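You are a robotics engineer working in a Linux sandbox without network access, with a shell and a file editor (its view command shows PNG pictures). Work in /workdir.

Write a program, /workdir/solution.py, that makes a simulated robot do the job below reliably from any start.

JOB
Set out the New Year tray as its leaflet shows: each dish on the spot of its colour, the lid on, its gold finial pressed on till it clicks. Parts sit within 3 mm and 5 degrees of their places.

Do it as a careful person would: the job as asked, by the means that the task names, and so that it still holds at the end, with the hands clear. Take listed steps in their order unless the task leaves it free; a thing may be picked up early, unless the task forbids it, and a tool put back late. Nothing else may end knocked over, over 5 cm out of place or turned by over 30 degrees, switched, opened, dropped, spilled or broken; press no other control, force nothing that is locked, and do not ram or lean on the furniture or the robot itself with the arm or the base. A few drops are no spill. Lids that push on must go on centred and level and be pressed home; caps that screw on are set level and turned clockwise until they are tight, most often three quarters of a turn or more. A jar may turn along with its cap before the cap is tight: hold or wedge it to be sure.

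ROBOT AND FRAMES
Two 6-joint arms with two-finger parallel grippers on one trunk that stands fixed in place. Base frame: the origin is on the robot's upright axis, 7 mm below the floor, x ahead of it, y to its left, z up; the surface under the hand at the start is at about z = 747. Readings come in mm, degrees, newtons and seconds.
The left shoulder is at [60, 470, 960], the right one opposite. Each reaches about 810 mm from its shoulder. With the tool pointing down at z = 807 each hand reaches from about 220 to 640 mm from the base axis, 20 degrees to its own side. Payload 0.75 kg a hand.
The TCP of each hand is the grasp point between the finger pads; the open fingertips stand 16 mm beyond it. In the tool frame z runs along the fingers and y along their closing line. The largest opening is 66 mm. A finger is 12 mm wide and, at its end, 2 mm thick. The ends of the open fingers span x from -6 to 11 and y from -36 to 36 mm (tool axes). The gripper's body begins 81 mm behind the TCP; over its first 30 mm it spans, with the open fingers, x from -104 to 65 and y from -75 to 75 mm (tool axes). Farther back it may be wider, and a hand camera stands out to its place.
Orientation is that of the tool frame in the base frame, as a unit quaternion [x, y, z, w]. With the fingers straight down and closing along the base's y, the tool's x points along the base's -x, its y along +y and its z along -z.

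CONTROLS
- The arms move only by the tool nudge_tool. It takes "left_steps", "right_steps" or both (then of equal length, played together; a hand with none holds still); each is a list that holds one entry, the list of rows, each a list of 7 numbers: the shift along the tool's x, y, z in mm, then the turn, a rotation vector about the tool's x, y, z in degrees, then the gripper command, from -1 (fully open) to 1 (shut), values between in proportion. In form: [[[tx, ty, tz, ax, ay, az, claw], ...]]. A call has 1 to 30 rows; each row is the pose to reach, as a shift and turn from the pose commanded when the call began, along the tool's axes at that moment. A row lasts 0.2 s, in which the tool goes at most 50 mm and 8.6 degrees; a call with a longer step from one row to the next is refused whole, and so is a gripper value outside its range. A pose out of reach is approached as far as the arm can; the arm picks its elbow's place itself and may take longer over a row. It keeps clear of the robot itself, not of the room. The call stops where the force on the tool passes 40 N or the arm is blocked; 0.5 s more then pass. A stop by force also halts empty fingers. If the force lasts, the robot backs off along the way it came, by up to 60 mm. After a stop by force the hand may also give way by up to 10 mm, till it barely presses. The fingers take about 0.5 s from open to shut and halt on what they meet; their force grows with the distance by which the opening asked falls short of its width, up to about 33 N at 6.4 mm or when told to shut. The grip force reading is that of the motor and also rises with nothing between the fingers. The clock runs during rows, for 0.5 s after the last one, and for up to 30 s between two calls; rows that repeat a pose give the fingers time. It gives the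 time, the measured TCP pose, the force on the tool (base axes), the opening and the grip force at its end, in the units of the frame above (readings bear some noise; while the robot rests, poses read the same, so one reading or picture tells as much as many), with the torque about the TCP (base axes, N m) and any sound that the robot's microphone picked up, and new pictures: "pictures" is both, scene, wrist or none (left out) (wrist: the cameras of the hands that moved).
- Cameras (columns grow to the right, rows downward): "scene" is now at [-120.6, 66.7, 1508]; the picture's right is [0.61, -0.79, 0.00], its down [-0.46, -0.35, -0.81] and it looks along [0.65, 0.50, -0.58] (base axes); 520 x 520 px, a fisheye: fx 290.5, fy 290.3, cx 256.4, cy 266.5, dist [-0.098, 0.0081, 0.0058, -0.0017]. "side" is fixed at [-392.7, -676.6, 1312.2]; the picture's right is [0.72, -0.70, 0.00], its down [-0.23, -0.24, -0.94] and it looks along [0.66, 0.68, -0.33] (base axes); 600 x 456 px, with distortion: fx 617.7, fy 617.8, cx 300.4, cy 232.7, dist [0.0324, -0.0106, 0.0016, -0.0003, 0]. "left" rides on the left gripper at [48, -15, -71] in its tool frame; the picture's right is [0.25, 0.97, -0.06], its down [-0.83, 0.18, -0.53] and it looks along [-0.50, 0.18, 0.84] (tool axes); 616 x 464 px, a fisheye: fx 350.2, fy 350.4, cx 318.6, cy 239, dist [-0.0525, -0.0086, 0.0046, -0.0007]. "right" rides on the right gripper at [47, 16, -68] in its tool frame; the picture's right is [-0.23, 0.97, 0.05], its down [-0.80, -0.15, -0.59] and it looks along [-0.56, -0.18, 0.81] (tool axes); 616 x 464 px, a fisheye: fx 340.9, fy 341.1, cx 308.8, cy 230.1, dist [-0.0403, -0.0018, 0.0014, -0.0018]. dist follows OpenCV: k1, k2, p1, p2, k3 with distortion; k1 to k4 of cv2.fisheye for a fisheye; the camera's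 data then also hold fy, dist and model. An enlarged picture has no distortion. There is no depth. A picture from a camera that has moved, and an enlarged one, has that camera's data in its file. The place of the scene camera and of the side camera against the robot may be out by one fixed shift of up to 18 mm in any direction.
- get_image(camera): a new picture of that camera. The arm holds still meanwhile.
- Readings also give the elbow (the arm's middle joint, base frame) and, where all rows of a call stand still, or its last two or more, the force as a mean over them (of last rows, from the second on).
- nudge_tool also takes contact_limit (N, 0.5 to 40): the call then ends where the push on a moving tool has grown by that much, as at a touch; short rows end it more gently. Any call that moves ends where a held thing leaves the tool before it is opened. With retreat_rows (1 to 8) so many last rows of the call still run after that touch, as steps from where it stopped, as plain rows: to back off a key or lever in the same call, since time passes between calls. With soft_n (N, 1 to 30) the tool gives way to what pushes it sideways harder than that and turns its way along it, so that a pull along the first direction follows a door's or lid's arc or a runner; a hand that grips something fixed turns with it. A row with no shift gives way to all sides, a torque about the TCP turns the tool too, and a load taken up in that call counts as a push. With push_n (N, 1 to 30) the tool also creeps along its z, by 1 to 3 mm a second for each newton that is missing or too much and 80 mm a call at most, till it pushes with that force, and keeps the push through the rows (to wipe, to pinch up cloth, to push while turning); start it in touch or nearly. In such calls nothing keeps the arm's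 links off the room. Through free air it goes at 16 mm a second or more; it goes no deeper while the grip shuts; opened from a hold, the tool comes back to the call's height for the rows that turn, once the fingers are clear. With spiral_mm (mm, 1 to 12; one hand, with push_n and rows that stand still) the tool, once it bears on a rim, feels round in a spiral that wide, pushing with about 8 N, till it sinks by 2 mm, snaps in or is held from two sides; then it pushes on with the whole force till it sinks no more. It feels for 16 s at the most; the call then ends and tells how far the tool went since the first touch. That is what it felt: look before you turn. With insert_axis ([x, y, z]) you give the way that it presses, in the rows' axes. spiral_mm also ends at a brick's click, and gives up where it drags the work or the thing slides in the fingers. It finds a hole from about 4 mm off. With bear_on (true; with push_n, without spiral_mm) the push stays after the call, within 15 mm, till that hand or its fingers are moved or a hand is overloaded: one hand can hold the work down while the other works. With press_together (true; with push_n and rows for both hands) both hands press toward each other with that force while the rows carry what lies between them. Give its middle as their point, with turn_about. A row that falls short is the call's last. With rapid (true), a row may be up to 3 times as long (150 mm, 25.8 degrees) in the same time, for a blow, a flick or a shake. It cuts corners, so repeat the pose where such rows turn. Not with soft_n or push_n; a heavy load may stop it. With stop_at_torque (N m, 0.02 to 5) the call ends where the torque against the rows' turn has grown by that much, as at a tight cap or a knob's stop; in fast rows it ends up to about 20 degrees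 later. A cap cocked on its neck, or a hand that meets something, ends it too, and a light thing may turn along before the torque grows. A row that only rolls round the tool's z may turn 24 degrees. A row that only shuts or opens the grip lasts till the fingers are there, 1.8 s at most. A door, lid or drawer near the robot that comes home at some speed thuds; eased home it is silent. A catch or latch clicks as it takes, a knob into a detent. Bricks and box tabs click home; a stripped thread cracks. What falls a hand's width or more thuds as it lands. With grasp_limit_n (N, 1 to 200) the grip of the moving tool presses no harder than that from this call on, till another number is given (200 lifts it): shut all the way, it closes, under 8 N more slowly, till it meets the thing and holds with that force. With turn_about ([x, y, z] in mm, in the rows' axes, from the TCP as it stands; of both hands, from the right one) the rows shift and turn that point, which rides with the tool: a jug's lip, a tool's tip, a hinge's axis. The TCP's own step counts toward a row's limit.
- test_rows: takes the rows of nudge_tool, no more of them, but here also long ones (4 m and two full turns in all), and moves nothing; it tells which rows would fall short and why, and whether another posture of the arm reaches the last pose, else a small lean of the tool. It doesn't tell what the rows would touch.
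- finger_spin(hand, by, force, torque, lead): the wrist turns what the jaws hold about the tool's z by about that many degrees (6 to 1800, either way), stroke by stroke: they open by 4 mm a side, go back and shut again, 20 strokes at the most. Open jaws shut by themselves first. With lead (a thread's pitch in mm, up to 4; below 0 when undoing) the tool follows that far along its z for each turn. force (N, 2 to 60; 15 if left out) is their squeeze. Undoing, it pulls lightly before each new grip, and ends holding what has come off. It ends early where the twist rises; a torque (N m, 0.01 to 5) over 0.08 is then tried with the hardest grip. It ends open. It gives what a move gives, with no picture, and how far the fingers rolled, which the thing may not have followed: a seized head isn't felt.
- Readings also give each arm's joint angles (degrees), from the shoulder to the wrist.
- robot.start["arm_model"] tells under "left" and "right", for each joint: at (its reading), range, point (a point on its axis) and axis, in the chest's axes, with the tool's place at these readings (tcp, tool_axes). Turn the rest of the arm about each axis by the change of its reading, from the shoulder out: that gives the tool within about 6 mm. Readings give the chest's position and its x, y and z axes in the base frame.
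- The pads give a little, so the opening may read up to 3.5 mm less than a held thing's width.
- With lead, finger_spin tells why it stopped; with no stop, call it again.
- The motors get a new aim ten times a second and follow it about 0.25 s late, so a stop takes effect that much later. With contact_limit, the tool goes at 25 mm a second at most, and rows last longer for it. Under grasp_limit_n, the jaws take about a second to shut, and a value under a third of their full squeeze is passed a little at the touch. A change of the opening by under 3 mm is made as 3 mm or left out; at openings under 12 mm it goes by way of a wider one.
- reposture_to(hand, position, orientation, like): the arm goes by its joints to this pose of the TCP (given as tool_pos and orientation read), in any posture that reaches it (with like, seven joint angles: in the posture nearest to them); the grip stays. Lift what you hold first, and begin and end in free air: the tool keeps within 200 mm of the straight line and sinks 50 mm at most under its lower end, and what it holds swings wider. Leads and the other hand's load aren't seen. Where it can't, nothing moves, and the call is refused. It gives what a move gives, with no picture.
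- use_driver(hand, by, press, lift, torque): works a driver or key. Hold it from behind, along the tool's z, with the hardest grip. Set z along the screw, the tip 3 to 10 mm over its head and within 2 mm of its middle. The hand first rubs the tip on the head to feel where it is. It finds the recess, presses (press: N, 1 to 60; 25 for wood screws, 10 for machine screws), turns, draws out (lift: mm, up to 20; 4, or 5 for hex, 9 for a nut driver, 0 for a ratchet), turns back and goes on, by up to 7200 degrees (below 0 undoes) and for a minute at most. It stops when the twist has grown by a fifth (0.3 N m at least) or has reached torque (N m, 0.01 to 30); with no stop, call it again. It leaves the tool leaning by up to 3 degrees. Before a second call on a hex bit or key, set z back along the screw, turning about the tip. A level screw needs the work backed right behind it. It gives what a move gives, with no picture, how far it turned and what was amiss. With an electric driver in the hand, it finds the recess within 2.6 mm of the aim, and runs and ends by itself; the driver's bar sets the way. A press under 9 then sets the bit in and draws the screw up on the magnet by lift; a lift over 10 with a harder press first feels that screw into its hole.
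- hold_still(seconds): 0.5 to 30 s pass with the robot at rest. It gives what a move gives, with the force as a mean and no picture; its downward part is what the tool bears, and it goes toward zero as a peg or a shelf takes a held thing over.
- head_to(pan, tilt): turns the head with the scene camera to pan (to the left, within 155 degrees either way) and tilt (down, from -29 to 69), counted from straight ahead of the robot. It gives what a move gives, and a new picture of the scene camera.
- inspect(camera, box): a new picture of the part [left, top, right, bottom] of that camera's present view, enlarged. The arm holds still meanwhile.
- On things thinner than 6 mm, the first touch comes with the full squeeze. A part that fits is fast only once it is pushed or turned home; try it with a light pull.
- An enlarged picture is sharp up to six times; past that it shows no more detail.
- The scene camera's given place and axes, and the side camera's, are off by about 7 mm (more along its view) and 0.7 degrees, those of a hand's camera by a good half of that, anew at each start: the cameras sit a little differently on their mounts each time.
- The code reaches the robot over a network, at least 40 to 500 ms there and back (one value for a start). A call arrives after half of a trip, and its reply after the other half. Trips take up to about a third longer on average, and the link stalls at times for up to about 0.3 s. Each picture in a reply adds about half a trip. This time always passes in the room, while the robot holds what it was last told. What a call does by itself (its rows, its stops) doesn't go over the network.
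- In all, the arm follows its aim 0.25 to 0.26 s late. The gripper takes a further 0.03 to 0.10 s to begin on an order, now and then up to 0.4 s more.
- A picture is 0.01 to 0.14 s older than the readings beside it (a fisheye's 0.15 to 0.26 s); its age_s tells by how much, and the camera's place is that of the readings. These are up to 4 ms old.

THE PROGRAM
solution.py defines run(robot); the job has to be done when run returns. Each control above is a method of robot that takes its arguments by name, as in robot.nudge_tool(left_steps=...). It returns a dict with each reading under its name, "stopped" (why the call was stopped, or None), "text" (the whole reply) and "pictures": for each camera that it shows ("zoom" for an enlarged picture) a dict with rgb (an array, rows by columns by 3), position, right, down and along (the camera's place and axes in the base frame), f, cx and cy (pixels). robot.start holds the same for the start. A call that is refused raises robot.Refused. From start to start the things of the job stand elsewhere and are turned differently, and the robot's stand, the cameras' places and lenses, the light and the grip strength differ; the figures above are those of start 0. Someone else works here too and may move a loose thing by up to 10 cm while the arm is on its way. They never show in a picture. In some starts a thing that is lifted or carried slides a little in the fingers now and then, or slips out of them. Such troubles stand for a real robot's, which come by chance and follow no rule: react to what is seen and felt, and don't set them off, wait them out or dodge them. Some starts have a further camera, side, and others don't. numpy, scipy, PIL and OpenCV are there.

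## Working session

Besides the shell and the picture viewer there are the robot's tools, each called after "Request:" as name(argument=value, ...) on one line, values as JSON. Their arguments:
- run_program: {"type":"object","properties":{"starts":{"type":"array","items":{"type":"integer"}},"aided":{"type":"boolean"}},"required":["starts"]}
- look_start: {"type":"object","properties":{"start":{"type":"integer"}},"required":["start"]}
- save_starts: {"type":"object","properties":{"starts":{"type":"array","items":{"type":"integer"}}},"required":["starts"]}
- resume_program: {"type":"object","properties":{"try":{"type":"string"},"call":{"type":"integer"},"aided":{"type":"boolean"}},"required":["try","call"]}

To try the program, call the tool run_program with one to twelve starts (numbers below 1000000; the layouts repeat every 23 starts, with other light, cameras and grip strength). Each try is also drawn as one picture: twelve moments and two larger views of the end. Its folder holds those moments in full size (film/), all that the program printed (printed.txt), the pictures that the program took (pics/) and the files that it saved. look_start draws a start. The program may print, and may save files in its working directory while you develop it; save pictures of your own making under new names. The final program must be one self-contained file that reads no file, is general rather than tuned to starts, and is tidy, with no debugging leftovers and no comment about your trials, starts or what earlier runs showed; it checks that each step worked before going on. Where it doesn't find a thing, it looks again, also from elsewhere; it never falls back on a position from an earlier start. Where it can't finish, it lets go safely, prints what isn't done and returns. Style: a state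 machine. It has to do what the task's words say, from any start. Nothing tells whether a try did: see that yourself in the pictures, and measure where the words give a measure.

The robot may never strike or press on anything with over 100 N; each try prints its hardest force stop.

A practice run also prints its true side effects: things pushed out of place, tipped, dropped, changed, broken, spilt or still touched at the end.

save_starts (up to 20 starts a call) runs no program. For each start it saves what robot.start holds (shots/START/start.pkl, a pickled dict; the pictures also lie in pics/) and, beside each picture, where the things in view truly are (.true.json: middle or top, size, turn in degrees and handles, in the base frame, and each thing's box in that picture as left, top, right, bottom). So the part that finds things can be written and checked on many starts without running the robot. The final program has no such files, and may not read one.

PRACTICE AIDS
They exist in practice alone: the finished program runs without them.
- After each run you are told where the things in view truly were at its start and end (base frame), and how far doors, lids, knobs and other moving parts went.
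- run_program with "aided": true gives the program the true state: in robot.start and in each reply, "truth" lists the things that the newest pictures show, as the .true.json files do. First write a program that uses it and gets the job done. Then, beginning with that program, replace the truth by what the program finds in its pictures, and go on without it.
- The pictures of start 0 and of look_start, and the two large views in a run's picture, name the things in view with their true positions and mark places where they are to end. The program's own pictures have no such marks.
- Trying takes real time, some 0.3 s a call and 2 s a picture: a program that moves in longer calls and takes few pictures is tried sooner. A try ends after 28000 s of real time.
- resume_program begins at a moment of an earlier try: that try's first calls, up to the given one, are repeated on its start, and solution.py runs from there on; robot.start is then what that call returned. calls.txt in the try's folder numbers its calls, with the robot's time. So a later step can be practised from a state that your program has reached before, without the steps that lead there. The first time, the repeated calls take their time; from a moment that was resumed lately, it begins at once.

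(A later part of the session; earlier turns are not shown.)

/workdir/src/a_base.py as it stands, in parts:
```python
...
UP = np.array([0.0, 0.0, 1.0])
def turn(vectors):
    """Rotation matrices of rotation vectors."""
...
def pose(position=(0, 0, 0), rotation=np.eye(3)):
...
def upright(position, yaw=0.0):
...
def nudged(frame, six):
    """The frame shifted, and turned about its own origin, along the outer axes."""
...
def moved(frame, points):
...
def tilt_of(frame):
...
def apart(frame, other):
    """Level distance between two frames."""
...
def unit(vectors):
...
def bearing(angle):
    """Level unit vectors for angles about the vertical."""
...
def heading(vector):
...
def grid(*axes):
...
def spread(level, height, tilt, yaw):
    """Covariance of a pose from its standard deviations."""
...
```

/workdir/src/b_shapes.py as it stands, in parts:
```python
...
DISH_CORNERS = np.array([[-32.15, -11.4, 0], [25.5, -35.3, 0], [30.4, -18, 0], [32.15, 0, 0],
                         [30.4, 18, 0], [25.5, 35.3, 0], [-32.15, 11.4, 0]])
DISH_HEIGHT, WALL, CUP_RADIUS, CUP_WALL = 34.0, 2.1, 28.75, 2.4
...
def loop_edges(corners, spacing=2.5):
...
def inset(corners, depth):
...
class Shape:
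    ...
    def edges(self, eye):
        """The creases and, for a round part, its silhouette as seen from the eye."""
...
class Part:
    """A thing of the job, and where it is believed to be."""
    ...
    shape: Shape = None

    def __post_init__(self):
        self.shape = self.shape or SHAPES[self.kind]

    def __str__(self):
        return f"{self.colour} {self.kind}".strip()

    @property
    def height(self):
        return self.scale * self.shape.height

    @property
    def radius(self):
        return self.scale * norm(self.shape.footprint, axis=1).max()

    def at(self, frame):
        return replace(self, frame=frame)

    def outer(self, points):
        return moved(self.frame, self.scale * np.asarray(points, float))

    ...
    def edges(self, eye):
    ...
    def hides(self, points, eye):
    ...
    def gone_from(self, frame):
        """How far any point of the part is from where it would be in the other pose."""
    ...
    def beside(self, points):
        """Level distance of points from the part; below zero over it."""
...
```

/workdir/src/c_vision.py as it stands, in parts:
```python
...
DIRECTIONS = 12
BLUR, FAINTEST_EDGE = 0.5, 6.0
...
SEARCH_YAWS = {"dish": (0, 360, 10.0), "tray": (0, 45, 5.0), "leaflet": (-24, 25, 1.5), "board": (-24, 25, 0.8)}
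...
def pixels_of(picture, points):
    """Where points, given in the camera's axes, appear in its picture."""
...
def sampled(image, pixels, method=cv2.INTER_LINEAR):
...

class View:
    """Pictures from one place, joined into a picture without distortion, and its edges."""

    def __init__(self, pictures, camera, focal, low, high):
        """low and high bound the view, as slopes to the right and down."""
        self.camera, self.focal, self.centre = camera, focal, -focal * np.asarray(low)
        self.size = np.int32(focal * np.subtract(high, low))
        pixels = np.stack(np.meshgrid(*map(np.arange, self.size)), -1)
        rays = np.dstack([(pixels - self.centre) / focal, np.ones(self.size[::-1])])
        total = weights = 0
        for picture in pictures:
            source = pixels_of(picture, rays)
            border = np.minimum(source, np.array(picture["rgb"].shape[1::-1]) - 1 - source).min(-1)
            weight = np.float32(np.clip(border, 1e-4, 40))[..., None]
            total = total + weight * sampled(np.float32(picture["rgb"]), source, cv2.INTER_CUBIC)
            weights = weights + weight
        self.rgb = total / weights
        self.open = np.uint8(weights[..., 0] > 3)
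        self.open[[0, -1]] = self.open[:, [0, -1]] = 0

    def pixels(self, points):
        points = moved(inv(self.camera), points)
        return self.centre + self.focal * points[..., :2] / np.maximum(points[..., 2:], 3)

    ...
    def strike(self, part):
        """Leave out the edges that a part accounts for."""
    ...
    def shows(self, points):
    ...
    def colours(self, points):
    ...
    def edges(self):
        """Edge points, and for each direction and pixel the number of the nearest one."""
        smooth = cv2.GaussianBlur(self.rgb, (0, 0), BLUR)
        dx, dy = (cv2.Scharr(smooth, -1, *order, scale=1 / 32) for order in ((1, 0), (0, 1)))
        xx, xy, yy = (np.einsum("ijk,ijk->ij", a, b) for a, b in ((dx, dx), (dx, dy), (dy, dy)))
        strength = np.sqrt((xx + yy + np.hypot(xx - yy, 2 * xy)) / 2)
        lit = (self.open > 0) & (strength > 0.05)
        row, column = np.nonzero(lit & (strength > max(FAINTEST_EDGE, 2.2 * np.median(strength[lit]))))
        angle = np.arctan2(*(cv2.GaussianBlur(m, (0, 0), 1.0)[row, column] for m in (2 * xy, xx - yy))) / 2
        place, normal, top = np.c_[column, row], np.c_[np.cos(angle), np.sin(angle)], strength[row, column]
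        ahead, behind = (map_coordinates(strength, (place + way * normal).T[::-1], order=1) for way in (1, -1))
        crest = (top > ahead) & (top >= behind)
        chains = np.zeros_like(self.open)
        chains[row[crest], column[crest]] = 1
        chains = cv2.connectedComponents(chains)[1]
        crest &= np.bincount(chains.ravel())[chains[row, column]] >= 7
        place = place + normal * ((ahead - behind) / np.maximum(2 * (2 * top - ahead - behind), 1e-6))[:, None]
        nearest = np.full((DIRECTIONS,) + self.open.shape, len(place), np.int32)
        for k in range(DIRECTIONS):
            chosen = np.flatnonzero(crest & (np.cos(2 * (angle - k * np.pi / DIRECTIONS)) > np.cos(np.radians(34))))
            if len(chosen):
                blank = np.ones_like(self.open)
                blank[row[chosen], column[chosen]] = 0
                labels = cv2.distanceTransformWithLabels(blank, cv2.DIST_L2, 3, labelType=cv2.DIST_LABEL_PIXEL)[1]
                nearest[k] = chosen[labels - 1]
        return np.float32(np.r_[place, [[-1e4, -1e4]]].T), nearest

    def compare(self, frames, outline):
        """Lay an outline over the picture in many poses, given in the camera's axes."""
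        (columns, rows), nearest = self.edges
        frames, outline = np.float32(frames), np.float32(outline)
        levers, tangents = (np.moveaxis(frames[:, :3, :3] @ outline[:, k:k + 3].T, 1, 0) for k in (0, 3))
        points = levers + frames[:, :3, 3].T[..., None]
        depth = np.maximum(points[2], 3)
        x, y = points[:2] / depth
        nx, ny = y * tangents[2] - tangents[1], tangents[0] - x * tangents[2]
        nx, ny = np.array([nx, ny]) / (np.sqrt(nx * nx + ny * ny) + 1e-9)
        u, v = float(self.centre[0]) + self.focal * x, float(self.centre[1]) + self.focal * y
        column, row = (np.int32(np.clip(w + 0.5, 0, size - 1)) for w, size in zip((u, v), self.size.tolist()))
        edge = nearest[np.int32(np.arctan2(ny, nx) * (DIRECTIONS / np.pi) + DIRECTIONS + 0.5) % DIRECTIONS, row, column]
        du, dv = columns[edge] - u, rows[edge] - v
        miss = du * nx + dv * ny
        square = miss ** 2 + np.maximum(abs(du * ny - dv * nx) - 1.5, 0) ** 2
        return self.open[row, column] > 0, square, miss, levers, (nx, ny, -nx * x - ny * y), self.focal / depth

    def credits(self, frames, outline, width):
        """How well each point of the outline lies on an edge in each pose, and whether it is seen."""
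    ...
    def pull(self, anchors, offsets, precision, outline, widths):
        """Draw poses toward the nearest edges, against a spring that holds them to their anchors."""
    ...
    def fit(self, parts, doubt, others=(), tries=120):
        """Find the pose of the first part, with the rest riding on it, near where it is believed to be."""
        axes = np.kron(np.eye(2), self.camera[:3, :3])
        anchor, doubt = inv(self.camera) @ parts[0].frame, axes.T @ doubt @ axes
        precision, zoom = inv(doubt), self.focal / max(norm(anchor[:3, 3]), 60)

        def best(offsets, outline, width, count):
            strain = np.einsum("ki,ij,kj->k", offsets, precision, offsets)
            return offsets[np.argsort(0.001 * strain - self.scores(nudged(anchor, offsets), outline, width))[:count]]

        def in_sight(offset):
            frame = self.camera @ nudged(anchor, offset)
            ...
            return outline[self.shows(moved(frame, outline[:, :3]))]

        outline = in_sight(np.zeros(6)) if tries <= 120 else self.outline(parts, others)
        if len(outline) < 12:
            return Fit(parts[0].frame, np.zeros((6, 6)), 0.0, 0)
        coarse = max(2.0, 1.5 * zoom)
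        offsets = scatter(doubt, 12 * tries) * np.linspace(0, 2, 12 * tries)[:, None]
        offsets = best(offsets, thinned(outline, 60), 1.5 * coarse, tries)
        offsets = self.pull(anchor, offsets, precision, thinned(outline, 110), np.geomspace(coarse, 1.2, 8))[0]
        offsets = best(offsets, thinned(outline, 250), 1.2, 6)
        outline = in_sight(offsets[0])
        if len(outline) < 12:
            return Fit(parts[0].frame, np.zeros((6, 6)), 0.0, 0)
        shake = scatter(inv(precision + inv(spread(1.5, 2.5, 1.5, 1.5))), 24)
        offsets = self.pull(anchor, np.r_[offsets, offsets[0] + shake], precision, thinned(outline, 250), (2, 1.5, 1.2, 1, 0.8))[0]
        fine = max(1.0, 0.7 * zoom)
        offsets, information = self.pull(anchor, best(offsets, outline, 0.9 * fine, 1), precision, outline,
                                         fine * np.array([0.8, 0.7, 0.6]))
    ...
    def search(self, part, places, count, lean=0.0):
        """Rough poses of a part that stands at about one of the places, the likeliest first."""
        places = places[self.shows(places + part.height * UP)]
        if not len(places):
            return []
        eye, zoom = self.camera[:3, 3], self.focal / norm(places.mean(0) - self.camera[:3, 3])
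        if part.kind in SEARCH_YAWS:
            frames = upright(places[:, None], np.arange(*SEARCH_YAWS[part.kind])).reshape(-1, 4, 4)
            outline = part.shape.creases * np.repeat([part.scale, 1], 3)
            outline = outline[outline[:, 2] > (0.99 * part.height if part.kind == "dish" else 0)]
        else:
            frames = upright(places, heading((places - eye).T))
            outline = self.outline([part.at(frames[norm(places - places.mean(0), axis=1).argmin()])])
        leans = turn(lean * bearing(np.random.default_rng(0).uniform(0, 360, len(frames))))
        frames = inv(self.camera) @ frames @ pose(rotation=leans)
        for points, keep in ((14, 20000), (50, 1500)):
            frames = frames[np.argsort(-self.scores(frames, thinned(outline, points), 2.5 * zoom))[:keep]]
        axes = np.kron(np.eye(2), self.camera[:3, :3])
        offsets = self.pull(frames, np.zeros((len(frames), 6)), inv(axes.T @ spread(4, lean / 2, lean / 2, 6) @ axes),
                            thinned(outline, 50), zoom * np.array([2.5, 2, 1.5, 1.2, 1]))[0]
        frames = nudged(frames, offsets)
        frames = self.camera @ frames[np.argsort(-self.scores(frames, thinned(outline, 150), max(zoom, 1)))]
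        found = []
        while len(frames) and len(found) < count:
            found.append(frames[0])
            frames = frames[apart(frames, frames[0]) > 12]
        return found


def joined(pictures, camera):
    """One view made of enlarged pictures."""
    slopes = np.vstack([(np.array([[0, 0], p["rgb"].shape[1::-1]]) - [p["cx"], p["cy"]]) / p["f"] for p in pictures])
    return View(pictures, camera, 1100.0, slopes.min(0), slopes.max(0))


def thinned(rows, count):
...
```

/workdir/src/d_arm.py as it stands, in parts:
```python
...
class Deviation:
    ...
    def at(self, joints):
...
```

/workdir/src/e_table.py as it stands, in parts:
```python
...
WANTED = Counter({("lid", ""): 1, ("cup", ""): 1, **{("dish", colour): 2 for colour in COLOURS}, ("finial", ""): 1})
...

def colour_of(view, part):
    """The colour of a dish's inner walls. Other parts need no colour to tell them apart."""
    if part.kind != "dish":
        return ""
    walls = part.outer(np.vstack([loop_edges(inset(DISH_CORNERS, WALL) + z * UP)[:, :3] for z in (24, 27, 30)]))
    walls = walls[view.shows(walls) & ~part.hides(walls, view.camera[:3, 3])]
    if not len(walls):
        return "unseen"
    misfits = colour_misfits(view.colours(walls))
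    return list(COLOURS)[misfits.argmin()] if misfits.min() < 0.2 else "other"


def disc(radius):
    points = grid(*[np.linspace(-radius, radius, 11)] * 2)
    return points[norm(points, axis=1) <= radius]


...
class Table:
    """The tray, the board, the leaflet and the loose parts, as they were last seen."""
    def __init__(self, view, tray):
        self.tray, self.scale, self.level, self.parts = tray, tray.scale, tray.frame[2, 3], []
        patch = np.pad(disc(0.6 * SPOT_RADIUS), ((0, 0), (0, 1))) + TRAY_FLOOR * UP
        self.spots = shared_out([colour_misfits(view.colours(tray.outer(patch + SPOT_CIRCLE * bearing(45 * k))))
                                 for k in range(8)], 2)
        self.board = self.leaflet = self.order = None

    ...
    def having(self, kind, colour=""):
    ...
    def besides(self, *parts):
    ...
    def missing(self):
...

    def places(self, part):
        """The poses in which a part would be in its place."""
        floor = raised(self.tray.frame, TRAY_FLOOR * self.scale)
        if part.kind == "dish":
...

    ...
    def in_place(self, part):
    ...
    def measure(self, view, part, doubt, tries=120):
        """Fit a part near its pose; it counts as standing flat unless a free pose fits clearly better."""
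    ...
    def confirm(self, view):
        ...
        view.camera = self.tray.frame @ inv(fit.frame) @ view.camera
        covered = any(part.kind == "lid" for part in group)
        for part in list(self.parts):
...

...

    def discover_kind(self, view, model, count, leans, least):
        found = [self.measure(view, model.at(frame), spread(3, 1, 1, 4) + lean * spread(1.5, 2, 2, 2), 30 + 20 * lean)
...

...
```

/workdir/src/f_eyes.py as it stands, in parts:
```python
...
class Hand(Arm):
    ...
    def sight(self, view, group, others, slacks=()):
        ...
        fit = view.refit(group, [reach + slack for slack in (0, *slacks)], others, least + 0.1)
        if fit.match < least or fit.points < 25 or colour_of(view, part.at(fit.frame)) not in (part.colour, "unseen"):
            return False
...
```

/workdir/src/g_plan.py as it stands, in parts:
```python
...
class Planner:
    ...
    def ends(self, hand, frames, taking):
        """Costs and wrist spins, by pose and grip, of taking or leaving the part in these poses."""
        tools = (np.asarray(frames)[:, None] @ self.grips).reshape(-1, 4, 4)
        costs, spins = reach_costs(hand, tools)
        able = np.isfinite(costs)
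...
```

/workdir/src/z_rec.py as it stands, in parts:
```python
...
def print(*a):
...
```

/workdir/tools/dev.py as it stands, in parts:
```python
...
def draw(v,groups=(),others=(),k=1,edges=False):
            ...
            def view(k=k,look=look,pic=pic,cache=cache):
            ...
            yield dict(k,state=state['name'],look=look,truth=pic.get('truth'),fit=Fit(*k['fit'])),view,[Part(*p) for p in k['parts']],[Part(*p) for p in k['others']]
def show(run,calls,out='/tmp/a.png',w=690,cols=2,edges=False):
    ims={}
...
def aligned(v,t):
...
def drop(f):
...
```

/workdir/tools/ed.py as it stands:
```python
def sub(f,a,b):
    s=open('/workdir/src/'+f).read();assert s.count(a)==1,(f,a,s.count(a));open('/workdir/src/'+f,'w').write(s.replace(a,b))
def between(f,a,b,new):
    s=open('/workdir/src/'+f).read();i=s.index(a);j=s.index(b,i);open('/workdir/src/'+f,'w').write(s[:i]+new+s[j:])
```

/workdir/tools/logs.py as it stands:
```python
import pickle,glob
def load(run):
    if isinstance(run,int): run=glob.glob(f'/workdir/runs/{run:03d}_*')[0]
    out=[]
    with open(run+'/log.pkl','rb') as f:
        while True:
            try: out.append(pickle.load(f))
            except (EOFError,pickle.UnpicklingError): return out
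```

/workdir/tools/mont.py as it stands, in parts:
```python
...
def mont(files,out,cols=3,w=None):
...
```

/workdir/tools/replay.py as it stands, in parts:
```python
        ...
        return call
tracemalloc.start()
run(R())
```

```bash
cd /workdir && export OMP_NUM_THREADS=1 OPENBLAS_NUM_THREADS=1 && timeout 500 python tools/replay.py 026_start19 2>&1 | grep -v '^ ' | head; python - <<'E'
import sys;sys.path[:0]=['tools']
from logs import load
L=load('/workdir/runs/026_start19')
print([(a if a!='mark' else k['tag']) for a,k,r in L[-8:]])
E
ls -la --time-style=full-iso runs/026_*/trace.txt runs/026_*/printed.txt | awk '{print $7,$9}' | cut -c1-8,19-; ps aux --sort=-rss | head -8 | cut -c1-200
```

```text
14 nudge_tool 3.1s peak 237 MB rss 361
22 nudge_tool 1.1s peak 260 MB rss 432
24 nudge_tool 11.5s peak 537 MB rss 804
Traceback (most recent call last):
EOFError: Ran out of input
['nudge_tool', 'follow', 'get_image', 'look', 'fit', 'nudge_tool', 'follow', 'inspect']
21:34:27 runs/026_start0/printed.txt
21:50:04 runs/026_start0/trace.txt
21:34:30 runs/026_start10/printed.txt
21:56:42 runs/026_start10/trace.txt
21:34:09 runs/026_start15/printed.txt
21:49:05 runs/026_start15/trace.txt
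21:34:31 runs/026_start17/printed.txt
21:52:17 runs/026_start17/trace.txt
21:33:49 runs/026_start19/printed.txt
21:33:50 runs/026_start19/trace.txt
21:34:09 runs/026_start2/printed.txt
21:53:11 runs/026_start2/trace.txt
21:33:51 runs/026_start21/printed.txt
21:52:46 runs/026_start21/trace.txt
21:33:51 runs/026_start22/printed.txt
21:50:30 runs/026_start22/trace.txt
21:34:30 runs/026_start4/printed.txt
21:51:06 runs/026_start4/trace.txt
21:34:07 runs/026_start5/printed.txt
21:49:22 runs/026_start5/trace.txt
21:34:09 runs/026_start6/printed.txt
21:53:28 runs/026_start6/trace.txt
21:33:52 runs/026_start7/printed.txt
21:50:29 runs/026_start7/trace.txt
USER       PID %CPU %MEM    VSZ   RSS TTY      STAT START   TIME COMMAND
root         1  0.5  0.3  66360 13844 ?        S<Ll 15:25   2:07 /process_api --firecracker-init --addr 0.0.0.0:2024 --max-ws-buffer-size 32768 --block-local-connections --log-vsock-port 5002 --contro
agent     7358  0.0  0.1   7112  4208 ?        R    22:01   0:00 ps aux --sort=-rss
agent      450  0.0  0.0   6140  3620 ?        Ss   15:25   0:00 bash /dev/fd/3
agent     7346  0.0  0.0   6140  3404 ?        S    22:00   0:00 bash /dev/fd/3
agent     7360  0.0  0.0   7696  3372 ?        S    22:01   0:00 cut -c1-200
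agent     7359  0.0  0.0   7696  3240 ?        S    22:01   0:00 head -8
```

```bash
cd /workdir && export OMP_NUM_THREADS=1 OPENBLAS_NUM_THREADS=1
cat > /tmp/m1.py <<'E'
import sys
src=open('/workdir/tools/replay.py').read().replace("tracemalloc.start()","""
tracemalloc.start()
def W(c,n):
    fn=getattr(c,n);cp=isinstance(fn,cached_property);fn=fn.func if cp else fn
    def call(s,*a,**k):
        b=tracemalloc.get_traced_memory()[0];tracemalloc.reset_peak();t=time.process_time();r=fn(s,*a,**k);c_,p=tracemalloc.get_traced_memory()
        if p-b>35e6: print('  ',n,s.size,'before %d peak %d after %d %.1fs'%(b/1e6,p/1e6,c_/1e6,time.process_time()-t),getattr(a[0],'kind','') if a else (r[0].shape,len(np.unique(r[1][0]))))
        return r
    if cp: call=cached_property(call);call.__set_name__(c,n)
    setattr(c,n,call)
for n in('__init__','edges','search','fit'): W(View,n)
W(Table,'rested');W(Planner,'ends');W(Planner,'legs')
""")
exec(src)
E
timeout 550 python /tmp/m1.py 026_start10 75 2>&1 | grep -v '^    \|File' | head -50
```

```text
   __init__ [825 544] before 0 peak 44 after 5 0.2s 
   edges [825 544] before 6 peak 67 after 28 0.1s ((2, 107500), 4311)
   fit [825 544] before 5 peak 67 after 28 0.2s 
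   __init__ [825 544] before 0 peak 44 after 5 0.1s 
   edges [825 544] before 6 peak 66 after 28 0.1s ((2, 85212), 2426)
   fit [825 544] before 5 peak 66 after 28 0.1s 
   __init__ [1585  956] before 5 peak 193 after 25 1.3s 
   edges [1585  956] before 42 peak 237 after 116 0.3s ((2, 172076), 7345)
   search [1585  956] before 21 peak 237 after 95 0.7s tray
   search [1585  956] before 95 peak 181 after 95 0.3s tray
   search [1585  956] before 95 peak 181 after 95 0.4s tray
   search [1585  956] before 95 peak 181 after 95 0.3s tray
   search [1585  956] before 95 peak 181 after 95 0.4s tray
14 nudge_tool 3.6s peak 100 MB rss 361
   __init__ [825 544] before 95 peak 139 after 101 0.0s 
   edges [825 544] before 102 peak 162 after 124 0.1s ((2, 83747), 3321)
   fit [825 544] before 100 peak 162 after 122 0.2s 
   __init__ [825 544] before 123 peak 167 after 129 0.0s 
   edges [825 544] before 102 peak 161 after 124 0.1s ((2, 78575), 3861)
   fit [825 544] before 100 peak 161 after 122 0.2s 
   __init__ [825 544] before 123 peak 167 after 129 0.0s 
   edges [825 544] before 102 peak 161 after 124 0.1s ((2, 76233), 2215)
   fit [825 544] before 100 peak 161 after 122 0.2s 
   __init__ [825 544] before 123 peak 167 after 129 0.0s 
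   edges [825 544] before 102 peak 162 after 124 0.1s ((2, 81863), 2495)
   fit [825 544] before 100 peak 162 after 122 0.2s 
   search [1585  956] before 95 peak 259 after 95 1.0s board
   __init__ [780 780] before 95 peak 155 after 103 0.0s 
   edges [780 780] before 113 peak 195 after 143 0.2s ((2, 129499), 7012)
   search [780 780] before 102 peak 195 after 133 0.4s leaflet
   search [1585  956] before 95 peak 527 after 98 2.1s dish
   search [1585  956] before 95 peak 493 after 96 2.1s dish
   search [1585  956] before 95 peak 493 after 96 1.6s dish
Traceback (most recent call last):
AttributeError: 'Planner' object has no attribute 'size'. Did you mean: 'aside'?
```

```bash
cd /workdir && export OMP_NUM_THREADS=1 OPENBLAS_NUM_THREADS=1 && cp -r src exp/src_026 && python - <<'E'
exec(open('tools/ed.py').read())
between('c_vision.py',"        pixels = np.stack(np.meshgrid(*map(np.arange, self.size)), -1)","    def pixels(self, points):",'''        columns = np.arange(self.size[0])
        strips = [blended(pictures, (np.stack(np.meshgrid(columns, rows), -1) - self.centre) / focal)
                  for rows in np.array_split(np.arange(self.size[1]), 16)]
        self.rgb, self.open = map(np.concatenate, zip(*strips))
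        self.open[[0, -1]] = self.open[:, [0, -1]] = 0

''')
sub('c_vision.py','''class View:
''','''def blended(pictures, slopes):
    """The colours that the pictures show in these directions, and whether they show them at all."""
    total = weights = 0
    for picture in pictures:
        source = pixels_of(picture, np.dstack([slopes, np.ones(slopes.shape[:2])]))
        border = np.minimum(source, np.array(picture["rgb"].shape[1::-1]) - 1 - source).min(-1)
        weight = np.float32(np.clip(border, 1e-4, 40))[..., None]
        total = total + weight * sampled(np.float32(picture["rgb"]), source, cv2.INTER_CUBIC)
        weights = weights + weight
    return total / weights, np.uint8(weights[..., 0] > 3)


def gradient_products(rgb):
    """The squares and the product of a picture's gradients across and down, summed over its colours."""
    xx = xy = yy = 0
    for channel in range(3):
        smooth = cv2.GaussianBlur(rgb[..., channel], (0, 0), BLUR)
        dx, dy = (cv2.Scharr(smooth, -1, *order, scale=1 / 32) for order in ((1, 0), (0, 1)))
        xx, xy, yy = xx + dx * dx, xy + dx * dy, yy + dy * dy
    return xx, xy, yy


def edge_points(rgb, usable):
    """The pixels on a picture's longer edges, the exact places of the edges there, and the angles of their normals."""
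    xx, xy, yy = gradient_products(rgb)
    strength = np.sqrt((xx + yy + np.hypot(xx - yy, 2 * xy)) / 2)
    lit = (usable > 0) & (strength > 0.05)
    row, column = np.nonzero(lit & (strength > max(FAINTEST_EDGE, 2.2 * np.median(strength[lit]))))
    angles = np.arctan2(*(cv2.GaussianBlur(m, (0, 0), 1.0)[row, column] for m in (2 * xy, xx - yy))) / 2
    pixels, normals, top = np.c_[column, row], np.c_[np.cos(angles), np.sin(angles)], strength[row, column]
    ahead, behind = (map_coordinates(strength, (pixels + way * normals).T[::-1], order=1) for way in (1, -1))
    crest = (top > ahead) & (top >= behind)
    chains = np.zeros_like(usable)
    chains[row[crest], column[crest]] = 1
    chains = cv2.connectedComponents(chains)[1][row, column]
    crest &= np.bincount(chains)[chains] >= 7
    places = pixels + normals * ((ahead - behind) / np.maximum(2 * (2 * top - ahead - behind), 1e-6))[:, None]
    return pixels[crest], places[crest], angles[crest]


class View:
''')
between('c_vision.py',"        smooth = cv2.GaussianBlur(self.rgb, (0, 0), BLUR)","    def compare(self",'''        pixels, places, angles = edge_points(self.rgb, self.open)
        nearest = np.full((DIRECTIONS,) + self.open.shape, len(places), np.min_scalar_type(len(places)))
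        for k in range(DIRECTIONS):
            chosen = np.flatnonzero(np.cos(2 * (angles - k * np.pi / DIRECTIONS)) > np.cos(np.radians(34)))
            if len(chosen):
                blank = np.ones_like(self.open)
                blank[pixels[chosen, 1], pixels[chosen, 0]] = 0
                labels = cv2.distanceTransformWithLabels(blank, cv2.DIST_L2, 3, labelType=cv2.DIST_LABEL_PIXEL)[1]
                nearest[k] = chosen[labels - 1]
        return np.float32(np.r_[places, [[-1e4, -1e4]]].T), nearest

''')
between('c_vision.py',"        if part.kind in SEARCH_YAWS:\n            frames = upright(places[:, None]","        axes = np.kron(np.eye(2), self.camera[:3, :3])\n        offsets = self.pull(frames",'''        if part.kind in SEARCH_YAWS:
            stances = (upright(places, yaw) for yaw in np.arange(*SEARCH_YAWS[part.kind]))
            outline = part.shape.creases * np.repeat([part.scale, 1], 3)
            outline = outline[outline[:, 2] > (0.99 * part.height if part.kind == "dish" else 0)]
        else:
            stances = [upright(places, heading((places - eye).T))]
            outline = self.outline([part.at(stances[0][norm(places - places.mean(0), axis=1).argmin()])])
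        chance, frames, scores = np.random.default_rng(0), np.zeros((0, 4, 4)), []
        for batch in stances:
            batch = inv(self.camera) @ batch @ pose(rotation=turn(lean * bearing(chance.uniform(0, 360, len(batch)))))
            frames, scores = np.r_[frames, batch], np.r_[scores, self.scores(batch, thinned(outline, 14), 2.5 * zoom)]
            kept = np.argsort(-scores)[:20000]
            frames, scores = frames[kept], scores[kept]
        frames = frames[np.argsort(-self.scores(frames, thinned(outline, 50), 2.5 * zoom))[:1500]]
''')
E
sed -i "s/print('  ',n,s.size,/print('  ',n,getattr(s,'size',''),/" /tmp/m1.py; timeout 550 python /tmp/m1.py 026_start10 75 2>&1 | grep -v '^    \|File' | head -50; cat /tmp/u2.py; ls shots | wc -l
```

```text
   __init__ [1585  956] before 5 peak 45 after 25 0.8s 
   edges [1585  956] before 26 peak 90 after 63 0.4s ((2, 48245), 7345)
   search [1585  956] before 21 peak 90 after 58 0.7s tray
14 nudge_tool 3.1s peak 62 MB rss 212
   ends  before 1 peak 59 after 1 0.1s 
   ends  before 1 peak 225 after 5 0.9s 
   ends  before 6 peak 187 after 10 0.3s 
   legs  before 1 peak 187 after 1 1.2s 
   ends  before 1 peak 225 after 5 0.4s 
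   ends  before 5 peak 63 after 6 0.1s 
   ends  before 20 peak 201 after 25 0.8s 
   legs  before 1 peak 64 after 2 1.3s 
24 nudge_tool 10.2s peak 65 MB rss 342
   fit [825 544] before 7 peak 115 after 17 0.6s 
   ends  before 1 peak 59 after 1 0.1s 
exec(open('/workdir/tools/dev.py').read())
for run in sorted(sum((glob.glob('/workdir/runs/'+a+'*') for a in sys.argv[1:]),[])):
  run=run[14:]
  for i,(n,v,T) in enumerate(overviews(run)):
    t,H=world(run,max(n,40));m=aligned(v,t);t.parts=[];t0=time.time()
    t.discover(v);tr=[x for x in T if x['name']=='new year tray'][0];off=t.tray.outer([0,0,11])-tr['centre'];o=[]
    for p in t.parts:
        c=p.outer([0,0,p.shape.height/2])-off;d=min((c-x['centre'] for x in T if KIND.get(x['name'])==(p.kind,p.colour)),key=norm)
        if norm(d)>4 or tilt_of(p.frame)>1 or p.doubt[2,2]>1: o.append('%s %s t%.0f sz%.1f'%(p,d.round(0),tilt_of(p.frame),p.doubt[2,2]**.5))
    print(run,n,'m%.2f'%m,dict(t.missing()),o,'%.0fs'%(time.time()-t0));break
28
```

```bash
cd /workdir && export OMP_NUM_THREADS=1 OPENBLAS_NUM_THREADS=1 && python - <<'E'
exec(open('tools/ed.py').read())
sub('g_plan.py','''        tools = (np.asarray(frames)[:, None] @ self.grips).reshape(-1, 4, 4)
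''','''        if len(frames) > 24:
            return np.concatenate([self.ends(hand, some, taking) for some in (frames[:24], frames[24:])], 1)
        tools = (np.asarray(frames)[:, None] @ self.grips).reshape(-1, 4, 4)
''')
sub('c_vision.py','''        offsets = self.pull(anchor, offsets, precision, thinned(outline, 110), np.geomspace(coarse, 1.2, 8))[0]
''','''        offsets = np.vstack([self.pull(anchor, batch, precision, thinned(outline, 110), np.geomspace(coarse, 1.2, 8))[0]
                             for batch in np.array_split(offsets, tries // 1000 + 1)])
''')
E
timeout 550 python /tmp/m1.py 026_start10 75 2>&1 | grep -v '^    \|File' | head -50; python /tmp/u2.py 026_start1 026_start2 2>&1 | tail -12; python - <<'E'
import json,glob
T=[(f.split('/')[1],t['name'],t.get('tilt')) for f in glob.glob('shots/*/pics/*scene*.true.json') for t in (lambda j: j if isinstance(j,list) else j.get('things'))(json.load(open(f))) if t.get('tilt',0)>3 and 'leaflet' not in t['name']]
print(T)
E
```

```text
   __init__ [1585  956] before 5 peak 45 after 25 0.7s 
   edges [1585  956] before 26 peak 90 after 63 0.5s ((2, 48245), 7345)
   search [1585  956] before 21 peak 90 after 58 0.8s tray
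14 nudge_tool 3.2s peak 62 MB rss 210
   ends  before 1 peak 59 after 1 0.1s 
   ends  before 1 peak 46 after 1 0.1s 
   ends  before 2 peak 49 after 3 0.1s 
   ends  before 3 peak 77 after 4 0.1s 
   ends  before 4 peak 51 after 4 0.0s 
   ends  before 3 peak 51 after 4 0.1s 
   ends  before 6 peak 46 after 7 0.1s 
   ends  before 5 peak 46 after 6 0.1s 
   ends  before 5 peak 46 after 5 0.1s 
   ends  before 4 peak 46 after 5 0.2s 
   ends  before 3 peak 46 after 4 0.2s 
   ends  before 3 peak 46 after 4 0.3s 
   legs  before 1 peak 46 after 1 0.6s 
   ends  before 1 peak 45 after 2 0.1s 
   ends  before 2 peak 48 after 3 0.1s 
   ends  before 3 peak 77 after 4 0.1s 
   ends  before 4 peak 51 after 4 0.0s 
   ends  before 2 peak 60 after 3 0.1s 
   ends  before 18 peak 66 after 19 0.1s 
   ends  before 21 peak 61 after 22 0.0s 
   ends  before 20 peak 61 after 21 0.1s 
   ends  before 19 peak 61 after 20 0.1s 
   ends  before 19 peak 61 after 20 0.1s 
   ends  before 18 peak 61 after 19 0.2s 
   ends  before 17 peak 61 after 19 0.3s 
   legs  before 1 peak 61 after 2 0.7s 
24 nudge_tool 9.2s peak 62 MB rss 212
   ends  before 1 peak 59 after 1 0.1s 
026_start10 13 m0.88 {} ['yellow dish [-4.  1.  0.] t0 sz0.4', 'green dish [-5.  1.  0.] t0 sz0.4', 'white dish [-5. -0.  0.] t0 sz0.4', 'white dish [  1.  -4. -12.] t0 sz0.4'] 5s
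026_start15 13 m0.89 {} ['cup [-1. -4.  0.] t0 sz0.4', 'yellow dish [-4. -4.  0.] t0 sz0.4', 'blue dish [ 1. -5.  0.] t0 sz0.4', 'green dish [-3. -3.  0.] t0 sz0.4'] 5s
026_start17 13 m0.90 {} ['green dish [-0. -3.  1.] t20 sz4.0'] 5s
Traceback (most recent call last):
  File "/tmp/u2.py", line 5, in <module>
    t,H=world(run,max(n,40));m=aligned(v,t);t.parts=[];t0=time.time()
        ~~~~~^^^^^^^^^^^^^^^
  File "<string>", line 54, in world
IndexError: list index out of range
[('8', 'roast peanut dish', 16), ('17', 'peanut roll dish', 20)]
```

```bash
cd /workdir && export OMP_NUM_THREADS=1 OPENBLAS_NUM_THREADS=1 && python tools/mkdrops.py 026 && cat > /tmp/h1.py <<'E'
exec(open('/workdir/tools/dev.py').read())
def search_fallen(self, part, middles, count):
    chance, back = np.random.default_rng(0), inv(self.camera)
    zoom, found = self.focal / norm(middles.mean(0) - self.camera[:3, 3]), []
    for share in np.linspace(0, 1, 3000 if part.kind == "dish" else 300):
        lean = np.interp(share, (0, 0.1, 0.7, 1), (0, 12, 45, 100))
        rotation = turn(lean * bearing(chance.uniform(0, 360))) @ turn(chance.uniform(0, 360) * UP)
        stance = pose(-part.height / 2 * rotation[:, 2] + chance.uniform(-3, 3, 3), rotation)
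        outline = self.outline([part.at(pose(middles.mean(0)) @ stance)])
        frames = back @ pose(middles) @ stance
        for points, keep in ((16, 60), (60, 1)):
            scores = self.scores(frames, thinned(outline, points), 2.5 * zoom)
            frames = frames[np.argsort(-scores)[:keep]]
        found.append((scores.max(), frames, outline))
    drawn = []
    for _, frames, outline in sorted(found, key=lambda f: -f[0])[:400]:
        frames = nudged(frames, self.pull(frames, np.zeros((1, 6)), inv(spread(5, 15, 7, 7)), thinned(outline, 80), zoom * np.array([2.5, 2, 1.5, 1.2, 1]))[0])
        outline = self.outline([part.at(self.camera @ frames[0])])
        drawn.append((self.scores(frames, outline, max(zoom, 1))[0], self.camera @ frames[0]))
    return sorted(drawn, key=lambda f: -f[0])
if __name__=='__main__':
  I=[]
  for f in sorted(glob.glob('/workdir/exp/drops/'+sys.argv[1]+'*')):
    D,t,v,lost=drop(f);m=aligned(v,t);t0=time.time()
    c=D['true']['centre']+D['off']
    mid=np.r_[D['at'][:2],t.level+28]+grid(*[np.arange(-85,86,5)]*2,[0]);mid=mid[norm(mid[:,:2]-D['at'][:2],axis=1)<90]
    R=search_fallen(v,lost,mid,10);t1=time.time()
    R=[(s,fr,norm(lost.at(fr).outer([0,0,lost.shape.height/2])-c),colour_of(v,lost.at(fr))) for s,fr in R]
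    good=[i for i,r in enumerate(R) if norm(v.pixels(lost.at(r[1]).outer([0,0,lost.shape.height/2]))-v.pixels(c))<6 and abs(tilt_of(r[1])-D['true']['tilt'])<8]
    R2=[r for r in R if r[3]==lost.colour]
    print(f[19:-4],lost,'t',D['true']['tilt'],'%.0fs'%(t1-t0),'good',good[:5],'%.2f'%R[good[0]][0] if good else '',R[good[0]][3] if good else '','| top',' '.join('%.2f/%.0f/t%.0f'%(r[0],r[2],tilt_of(r[1])) for r in R2[:5]),flush=True)
E
python /tmp/h1.py 0
```

```text
022_9_510 yellow dish t 0 4s good [0, 1, 2, 3, 4] 0.91 yellow | top 0.91/2/t0 0.91/2/t1 0.91/2/t1 0.91/2/t1 0.90/2/t1
022_9_563 lid t 0 1s good [0, 1, 2, 3, 4] 0.91  | top 0.91/3/t0 0.91/3/t0 0.91/3/t0 0.91/3/t0 0.91/3/t0
022_9_86 green dish t 19 4s good [0, 1, 2, 3, 4] 0.84 green | top 0.84/24/t18 0.84/28/t19 0.84/28/t18 0.84/28/t19 0.83/26/t19
023_13_149 green dish t 0 4s good [11, 12, 15, 16, 17] 0.84 green | top 0.84/6/t2 0.84/5/t2 0.83/5/t2 0.83/3/t2 0.82/3/t3
023_18_293 blue dish t 0 4s good [0, 1, 2, 3, 4] 0.84 blue | top 0.84/6/t2 0.84/6/t2 0.84/5/t2 0.84/7/t2 0.83/5/t2
025_21_201 white dish t 8 4s good [0, 1, 2, 3, 4] 0.84 white | top 0.84/4/t7 0.84/5/t7 0.84/6/t6 0.83/7/t6 0.81/15/t9
025_21_32 cup t 11 1s good [0, 1, 2, 3, 4] 0.86  | top 0.86/1/t10 0.85/2/t10 0.84/15/t13 0.84/2/t8 0.84/2/t10
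025_21_634 blue dish t 20 4s good [4, 5, 7, 9, 10] 0.85 blue | top 0.85/5/t21 0.84/5/t20 0.84/7/t18 0.84/7/t21 0.83/8/t18
025_21_78 green dish t 9 4s good [0, 1, 3, 4, 5] 0.80 green | top 0.80/4/t8 0.80/5/t8 0.77/11/t9 0.76/11/t8 0.75/4/t10
025_35_32 cup t 26 1s good [0, 1, 2, 3, 4] 0.87  | top 0.87/11/t25 0.87/12/t26 0.86/11/t25 0.86/11/t26 0.86/9/t25
025_35_77 green dish t 90 5s good [222] 0.52 blue | top 
025_37_221 white dish t 0 5s good [0, 1, 2, 3, 4] 0.91 white | top 0.91/4/t2 0.90/5/t1 0.88/4/t2 0.87/6/t2 0.87/5/t3
025_37_32 cup t 0 1s good [0, 1, 2, 3, 4] 0.91  | top 0.91/17/t1 0.90/17/t1 0.90/18/t1 0.90/18/t1 0.90/19/t1
025_37_341 blue dish t 0 4s good [0, 1, 3, 4, 5] 0.80 blue | top 0.80/20/t3 0.78/21/t4 0.77/21/t2 0.76/21/t3 0.76/23/t2
025_37_79 green dish t 29 4s good [0, 1, 2, 3, 6] 0.89 green | top 0.89/6/t27 0.88/7/t29 0.88/7/t29 0.87/6/t28 0.81/13/t22
025_3_101 green dish t 10 4s good [4, 5, 6, 7, 8] 0.76 green | top 0.76/5/t10 0.75/5/t9 0.75/1/t9 0.75/15/t9 0.75/2/t9
025_3_171 white dish t 0 5s good [0, 1, 2, 3, 4] 0.92 white | top 0.92/3/t0 0.92/2/t0 0.92/1/t0 0.91/1/t1 0.91/3/t1
025_3_244 blue dish t 39 4s good [0, 2, 3, 4, 5] 0.88 blue | top 0.88/17/t40 0.79/39/t40 0.78/38/t40 0.77/37/t39 0.77/40/t40
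025_3_34 cup t 10 1s good [0, 1, 2, 3, 4] 0.82  | top 0.82/11/t11 0.81/17/t9 0.81/10/t11 0.81/9/t12 0.80/13/t9
025_3_414 yellow dish t 21 4s good [2, 3, 4, 5, 6] 0.75 yellow | top 0.75/21/t21 0.74/6/t19 0.73/10/t21 0.72/10/t21 0.72/10/t21
026_10_110 green dish t 0 4s good [42, 43, 44, 45, 47] 0.77 green | top 0.77/5/t1 0.77/5/t1 0.77/3/t1 0.76/3/t1 0.76/3/t2
026_10_196 white dish t 0 4s good [0, 1, 2, 3, 4] 0.97 white | top 0.97/2/t1 0.97/2/t1 0.97/2/t1 0.96/2/t0 0.95/2/t1
026_5_119 green dish t 0 4s good [30, 31, 32, 33, 34] 0.80 green | top 0.80/6/t0 0.80/6/t0 0.80/9/t1 0.80/7/t1 0.80/6/t1
026_6_401 blue dish t 0 4s good [31, 41, 52, 54, 89] 0.67 blue | top 0.67/1/t2 0.66/1/t2 0.65/6/t3 0.65/12/t1 0.63/1/t10
026_6_71 green dish t 0 4s good [0, 1, 2, 3, 4] 0.87 green | top 0.87/8/t1 0.87/9/t1 0.87/8/t1 0.87/8/t1 0.87/9/t1
```

```bash
cd /workdir && export OMP_NUM_THREADS=1 OPENBLAS_NUM_THREADS=1 && python - <<'E'
exec(open('tools/ed.py').read())
between('c_vision.py',"        axes = np.kron(np.eye(2), self.camera[:3, :3])\n        offsets = self.pull(frames","def joined(",'''        frames = self.drawn(frames, thinned(outline, 50), spread(4, lean / 2, lean / 2, 6), zoom)
        return likeliest(self.camera @ frames, self.scores(frames, thinned(outline, 150), max(zoom, 1)), count)

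    def search_fallen(self, part, middles, count, others):
        """Rough poses of a part that lies, however it is turned, with its middle at about one of these points."""
        middles = middles[self.shows(middles)]
        if not len(middles):
            return []
        chance, zoom, rough = np.random.default_rng(0), self.focal / norm(middles.mean(0) - self.camera[:3, 3]), []
        for lean in np.interp(np.linspace(0, 1, 3000 if part.kind == "dish" else 400), (0, 0.1, 0.6, 1), (0, 12, 45, 100)):
            rotation = turn(lean * bearing(chance.uniform(0, 360))) @ turn(chance.uniform(0, 360) * UP)
            stance = pose(chance.uniform(-3, 3, 3) - part.height / 2 * rotation[:, 2], rotation)
            outline = self.outline([part.at(pose(middles.mean(0)) @ stance)])
            frames = inv(self.camera) @ pose(middles) @ stance
            frames = frames[np.argsort(-self.scores(frames, thinned(outline, 16), 2.5 * zoom))[:60]]
            scores = self.scores(frames, thinned(outline, 60), 2.5 * zoom)
            rough.append((scores.max(), frames[[scores.argmax()]], thinned(outline, 80)))
        rough.sort(key=lambda entry: -entry[0])
        frames = np.vstack([self.drawn(frame, outline, spread(8, 10, 7, 7), zoom) for _, frame, outline in rough[:400]])
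        outlines = (self.outline([part], others, self.camera @ frame) for frame in frames)
        scores = [self.credits(frame[None], outline, max(zoom, 1))[0].sum() / (len(outline) + 10)
                  for frame, outline in zip(frames, outlines)]
        return likeliest(self.camera @ frames, np.array(scores), count)

    def drawn(self, frames, outline, doubt, zoom):
        """Rough poses, given in the camera's axes, drawn onto the nearest edges."""
        axes = np.kron(np.eye(2), self.camera[:3, :3])
        widths = zoom * np.array([2.5, 2, 1.5, 1.2, 1])
        return nudged(frames, self.pull(frames, np.zeros((len(frames), 6)), inv(axes.T @ doubt @ axes), outline, widths)[0])


def likeliest(frames, scores, count):
    """The poses with the best scores, no two of them in the same place."""
    frames, found = frames[np.argsort(-scores)], []
    while len(frames) and len(found) < count:
        found.append(frames[0])
        frames = frames[apart(frames, frames[0]) > 12]
    return found


''')
sub('b_shapes.py','''    def at(self, frame):
''','''    @property
    def middle(self):
        return moved(self.frame, self.height / 2 * UP)

    def at(self, frame):
''')
between('e_table.py','def colour_of(','    if not len(walls):','''def colour_of(view, part, others):
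    """The colour of a dish's walls. Other parts need no colour to tell them apart."""
    if part.kind != "dish":
        return ""
    walls = part.outer(np.vstack([loop_edges(inset(DISH_CORNERS, depth) + z * UP)[:, :3]
                                  for depth, z in ((WALL, 24), (WALL, 27), (WALL, 30), (0, 30))]))
    walls = walls[view.shows(walls)]
    for other in (part, *others):
        walls = walls[~other.hides(walls, view.camera[:3, 3])]
''')
sub('f_eyes.py','colour_of(view, part.at(fit.frame))','colour_of(view, part.at(fit.frame), others)')
sub('e_table.py','''        self.tray, self.scale, self.level, self.parts = tray, tray.scale, tray.frame[2, 3], []
''','''        self.tray, self.scale, self.level = tray, tray.scale, tray.frame[2, 3]
        self.parts, self.lost = [], []
''')
sub('e_table.py','''    def places(self, part):
''','''    def lose(self, part):
        """Take note that a part is no longer where it was."""
        self.parts.remove(part)
        self.lost.append(part)

    def places(self, part):
''')
between('e_table.py','        covered = any(part.kind','    def discover_kind','''        self.trace(view)
        covered = any(part.kind == "lid" for part in group)
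        for part in list(self.parts):
            fit, seen = self.measure(view, part, part.doubt + spread(2, 1, 3, 2), 40)
            if part in group and (covered and part.kind in ("cup", "dish") or self.buried(part)):
                continue
            if fit.match < 0.55 or colour_of(view, seen, self.besides(part)) != part.colour:
                self.lose(part)
            elif not self.in_place(seen) and part.gone_from(seen.frame) > (14 if tilt_of(part.frame) > 4 else 2):
                part.frame, part.doubt = seen.frame, seen.doubt
        return True

    def buried(self, part):
        """Whether another part lies on this one."""
        return any(other.middle[2] > part.middle[2] + 15 and part.beside(other.middle) < other.radius / 2
                   for other in self.parts if not self.in_place(other))

    def trace(self, view):
        """Look for each lost part, lying any way, round the place where it was last."""
        for part in list(self.lost):
            middles = np.r_[part.frame[:2, 3], self.level + 28] + np.pad(disc(95, 39), ((0, 0), (0, 1)))
            near = [other for other in self.besides() if other.beside(part.middle) < 150]
            found = [self.measure(view, part.at(frame), spread(3, 5, 3, 3), 60)
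                     for frame in view.search_fallen(part, middles[self.vacant(view, middles)], 6, near)]
            found = [(fit.match, seen) for fit, seen in found
                     if fit.match > 0.66 and self.vacant(view, seen.middle) and colour_of(view, seen, near) == part.colour]
            if found:
                self.lost.remove(part)
                self.parts.append(max(found, key=lambda pair: pair[0])[1])

    def vacant(self, view, points):
        """Which points do not appear where the middle of a known small part does."""
        eye, vacant = view.camera[:3, 3], np.ones(np.shape(points)[:-1], bool)
        for part in self.parts:
            if part.kind != "lid":
                vacant &= norm(np.cross(unit(points - eye), part.middle - eye), axis=-1) > part.radius / 3
        return vacant

    def discover(self, view):
        """Look for the missing parts: near where they were, then anywhere, the plainest first."""
        self.trace(view)
        for part in filter(None, (self.leaflet, *self.besides())):
            view.strike(part)
        for least, leans in ((0.74, [0]), (0.6, [0, 16])):
            for kind in ("lid", "cup", "dish", "finial"):
                count = sum(number for (wanted, _), number in self.missing().items() if wanted == kind)
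                if count:
                    self.discover_kind(view, Part(kind, np.eye(4), self.scale), count, leans, least)
        self.lost = [part for part in self.lost if not self.having(part.kind, part.colour)[WANTED[part.kind, part.colour] - 1:]]

''')
sub('e_table.py',"        self.lost = [part for part in self.lost if not self.having(part.kind, part.colour)[WANTED[part.kind, part.colour] - 1:]]","        self.lost = [part for step, count in self.missing().items()\n                     for part in [part for part in self.lost if (part.kind, part.colour) == step][:count]]")
sub('e_table.py','colour_of(view, part)\n','colour_of(view, part, self.besides())\n')
sub('e_table.py','''def disc(radius):
    points = grid(*[np.linspace(-radius, radius, 11)] * 2)''','''def disc(radius, across=11):
    points = grid(*[np.linspace(-radius, radius, across)] * 2)''')
E
cat > /tmp/h2.py <<'E'
exec(open('/workdir/tools/dev.py').read())
I=[];M=[]
_m=Table.measure
def meas(s,*a):
    r=_m(s,*a);M.append(r);return r
Table.measure=meas
for f in sorted(glob.glob('/workdir/exp/drops/'+sys.argv[1]+'*')):
    D,t,v,lost=drop(f);m=aligned(v,t);t0=time.time()
    if not D['true']: print(f,'gone');continue
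    c=D['true']['centre']+D['off'];lost.frame=upright(D['at']);t.lost=[lost];M.clear()
    t.trace(v);t1=time.time();p=t.parts[-1]
    print(f[19:-4],lost,'t',D['true']['tilt'],'%.0fs'%(t1-t0),'NONE' if t.lost else '%s t%.0f'%((p.middle-c).round(),tilt_of(p.frame)),'|',' '.join('%.2f/%d/%s'%(a.match,a.points,colour_of(v,b,t.besides(p))[:2]) for a,b in M),flush=True)
    im=draw(v,[] if t.lost else [[p]],t.besides(p));u=v.pixels(c);im=cv2.resize(cv2.getRectSubPix(im,(190,160),tuple(map(float,u))),(228,192));cv2.putText(im,f[19:-4],(2,12),0,.45,(255,0,0),1);I.append(im)
mont(I,'/tmp/a.png',6,228)
E
python /tmp/h2.py 0
```

```text
022_9_510 yellow dish t 0 5s [-2. -1. -0.] t0 | 0.88/262/ye 0.67/272/ye 0.64/219/ye 0.61/252/ye 0.60/243/ye 0.65/201/ye
022_9_563 lid t 0 1s [1. 3. 0.] t0 | 0.91/345/ 0.91/345/ 0.90/346/ 0.91/346/ 0.45/347/ 0.19/151/
022_9_86 green dish t 19 5s [-0. -0. -0.] t18 | 0.81/253/gr 0.73/252/ot 0.70/248/ot 0.72/268/ye 0.64/248/ot 0.68/249/ot
023_13_149 green dish t 0 5s [-1. -0. -0.] t0 | 0.76/279/gr 0.74/284/gr 0.72/235/wh 0.75/265/ye 0.74/174/wh 0.71/234/ye
023_18_293 blue dish t 0 5s [ 3. -3. -1.] t0 | 0.79/279/bl 0.79/268/wh 0.79/279/bl 0.73/272/bl 0.73/275/wh 0.63/162/bl
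025_21_201 white dish t 8 5s [ 0.  1. -0.] t8 | 0.84/271/wh 0.75/248/ot 0.72/209/wh 0.64/255/ot 0.68/262/wh 0.69/124/wh
025_21_32 cup t 11 2s [-1. -0. -0.] t11 | 0.86/196/ 0.80/144/ 0.80/180/ 0.74/234/ 0.67/225/ 0.66/214/
025_21_634 blue dish t 20 4s [ 1. -1. -1.] t19 | 0.83/253/bl 0.75/245/ot 0.70/246/wh 0.72/199/wh 0.68/214/ot 0.67/258/wh
025_21_78 green dish t 9 5s [-1. -0. -0.] t8 | 0.79/259/gr 0.76/252/ot 0.72/214/ye 0.72/272/gr 0.67/267/ot 0.68/222/gr
025_35_32 cup t 26 2s [-3.  0.  1.] t25 | 0.84/216/ 0.83/216/ 0.63/228/ 0.68/220/ 0.59/218/ 0.59/211/
025_35_77 green dish t 90 5s [-5.  2.  0.] t92 | 0.84/151/gr 0.80/234/gr 0.72/248/ot 0.79/259/ot 0.72/226/wh 0.82/259/ot
025_37_221 white dish t 0 5s [-1.  0.  1.] t0 | 0.88/279/wh 0.63/248/ot 0.69/237/wh 0.62/248/ot 0.55/149/bl 0.71/264/wh
025_37_32 cup t 0 2s [ 7.  2. -8.] t0 | 0.89/203/ 0.84/226/ 0.73/226/ 0.65/220/ 0.74/234/ 0.57/197/
025_37_341 blue dish t 0 5s [ 29.  10. -31.] t3 | 0.76/250/bl 0.78/264/wh 0.77/289/wh 0.75/251/ot 0.74/251/ot 0.74/276/wh
025_37_79 green dish t 29 5s [-0. -1.  1.] t28 | 0.87/265/gr 0.69/233/ot 0.60/185/gr 0.73/278/ot 0.68/259/ot 0.76/261/ot
025_3_101 green dish t 10 6s [0. 0. 1.] t9 | 0.81/268/ot 0.81/263/wh 0.76/274/wh 0.72/246/gr 0.75/274/wh 0.70/250/gr
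025_3_171 white dish t 0 5s [ 1. -1. -0.] t0 | 0.90/264/wh 0.78/263/wh 0.77/263/wh 0.74/277/wh 0.74/275/wh 0.71/236/ot
025_3_244 blue dish t 39 5s [-0. -0.  2.] t40 | 0.88/280/bl 0.80/266/bl 0.79/271/wh 0.77/275/wh 0.73/264/wh 0.81/261/bl
025_3_34 cup t 10 2s [ 1. -0.  0.] t10 | 0.85/193/ 0.76/226/ 0.64/158/ 0.59/203/ 0.73/232/ 0.53/206/
025_3_414 yellow dish t 21 5s [1. 0. 1.] t20 | 0.81/257/ye 0.68/235/gr 0.75/137/wh 0.78/129/wh 0.71/261/gr 0.67/275/ye
026_10_110 green dish t 0 5s [-3.  0.  0.] t0 | 0.79/265/wh 0.77/236/gr 0.77/236/gr 0.79/265/wh 0.79/284/bl 0.73/275/gr
026_10_196 white dish t 0 6s [-1.  2.  0.] t0 | 0.95/248/wh 0.73/277/ot 0.69/248/ot 0.68/248/ot 0.67/234/ye 0.70/228/ot
026_5_119 green dish t 0 5s [ 1. -1. -0.] t0 | 0.74/264/gr 0.75/266/wh 0.66/240/wh 0.72/278/wh 0.64/282/gr 0.68/299/wh
026_6_401 blue dish t 0 5s [1. 1. 0.] t0 | 0.83/260/wh 0.81/259/wh 0.80/263/wh 0.81/233/bl 0.86/252/wh 0.83/258/wh
026_6_71 green dish t 0 6s [ 0. -2.  0.] t0 | 0.81/248/gr 0.72/257/gr 0.63/274/gr 0.63/268/wh 0.81/248/gr 0.59/286/wh
```

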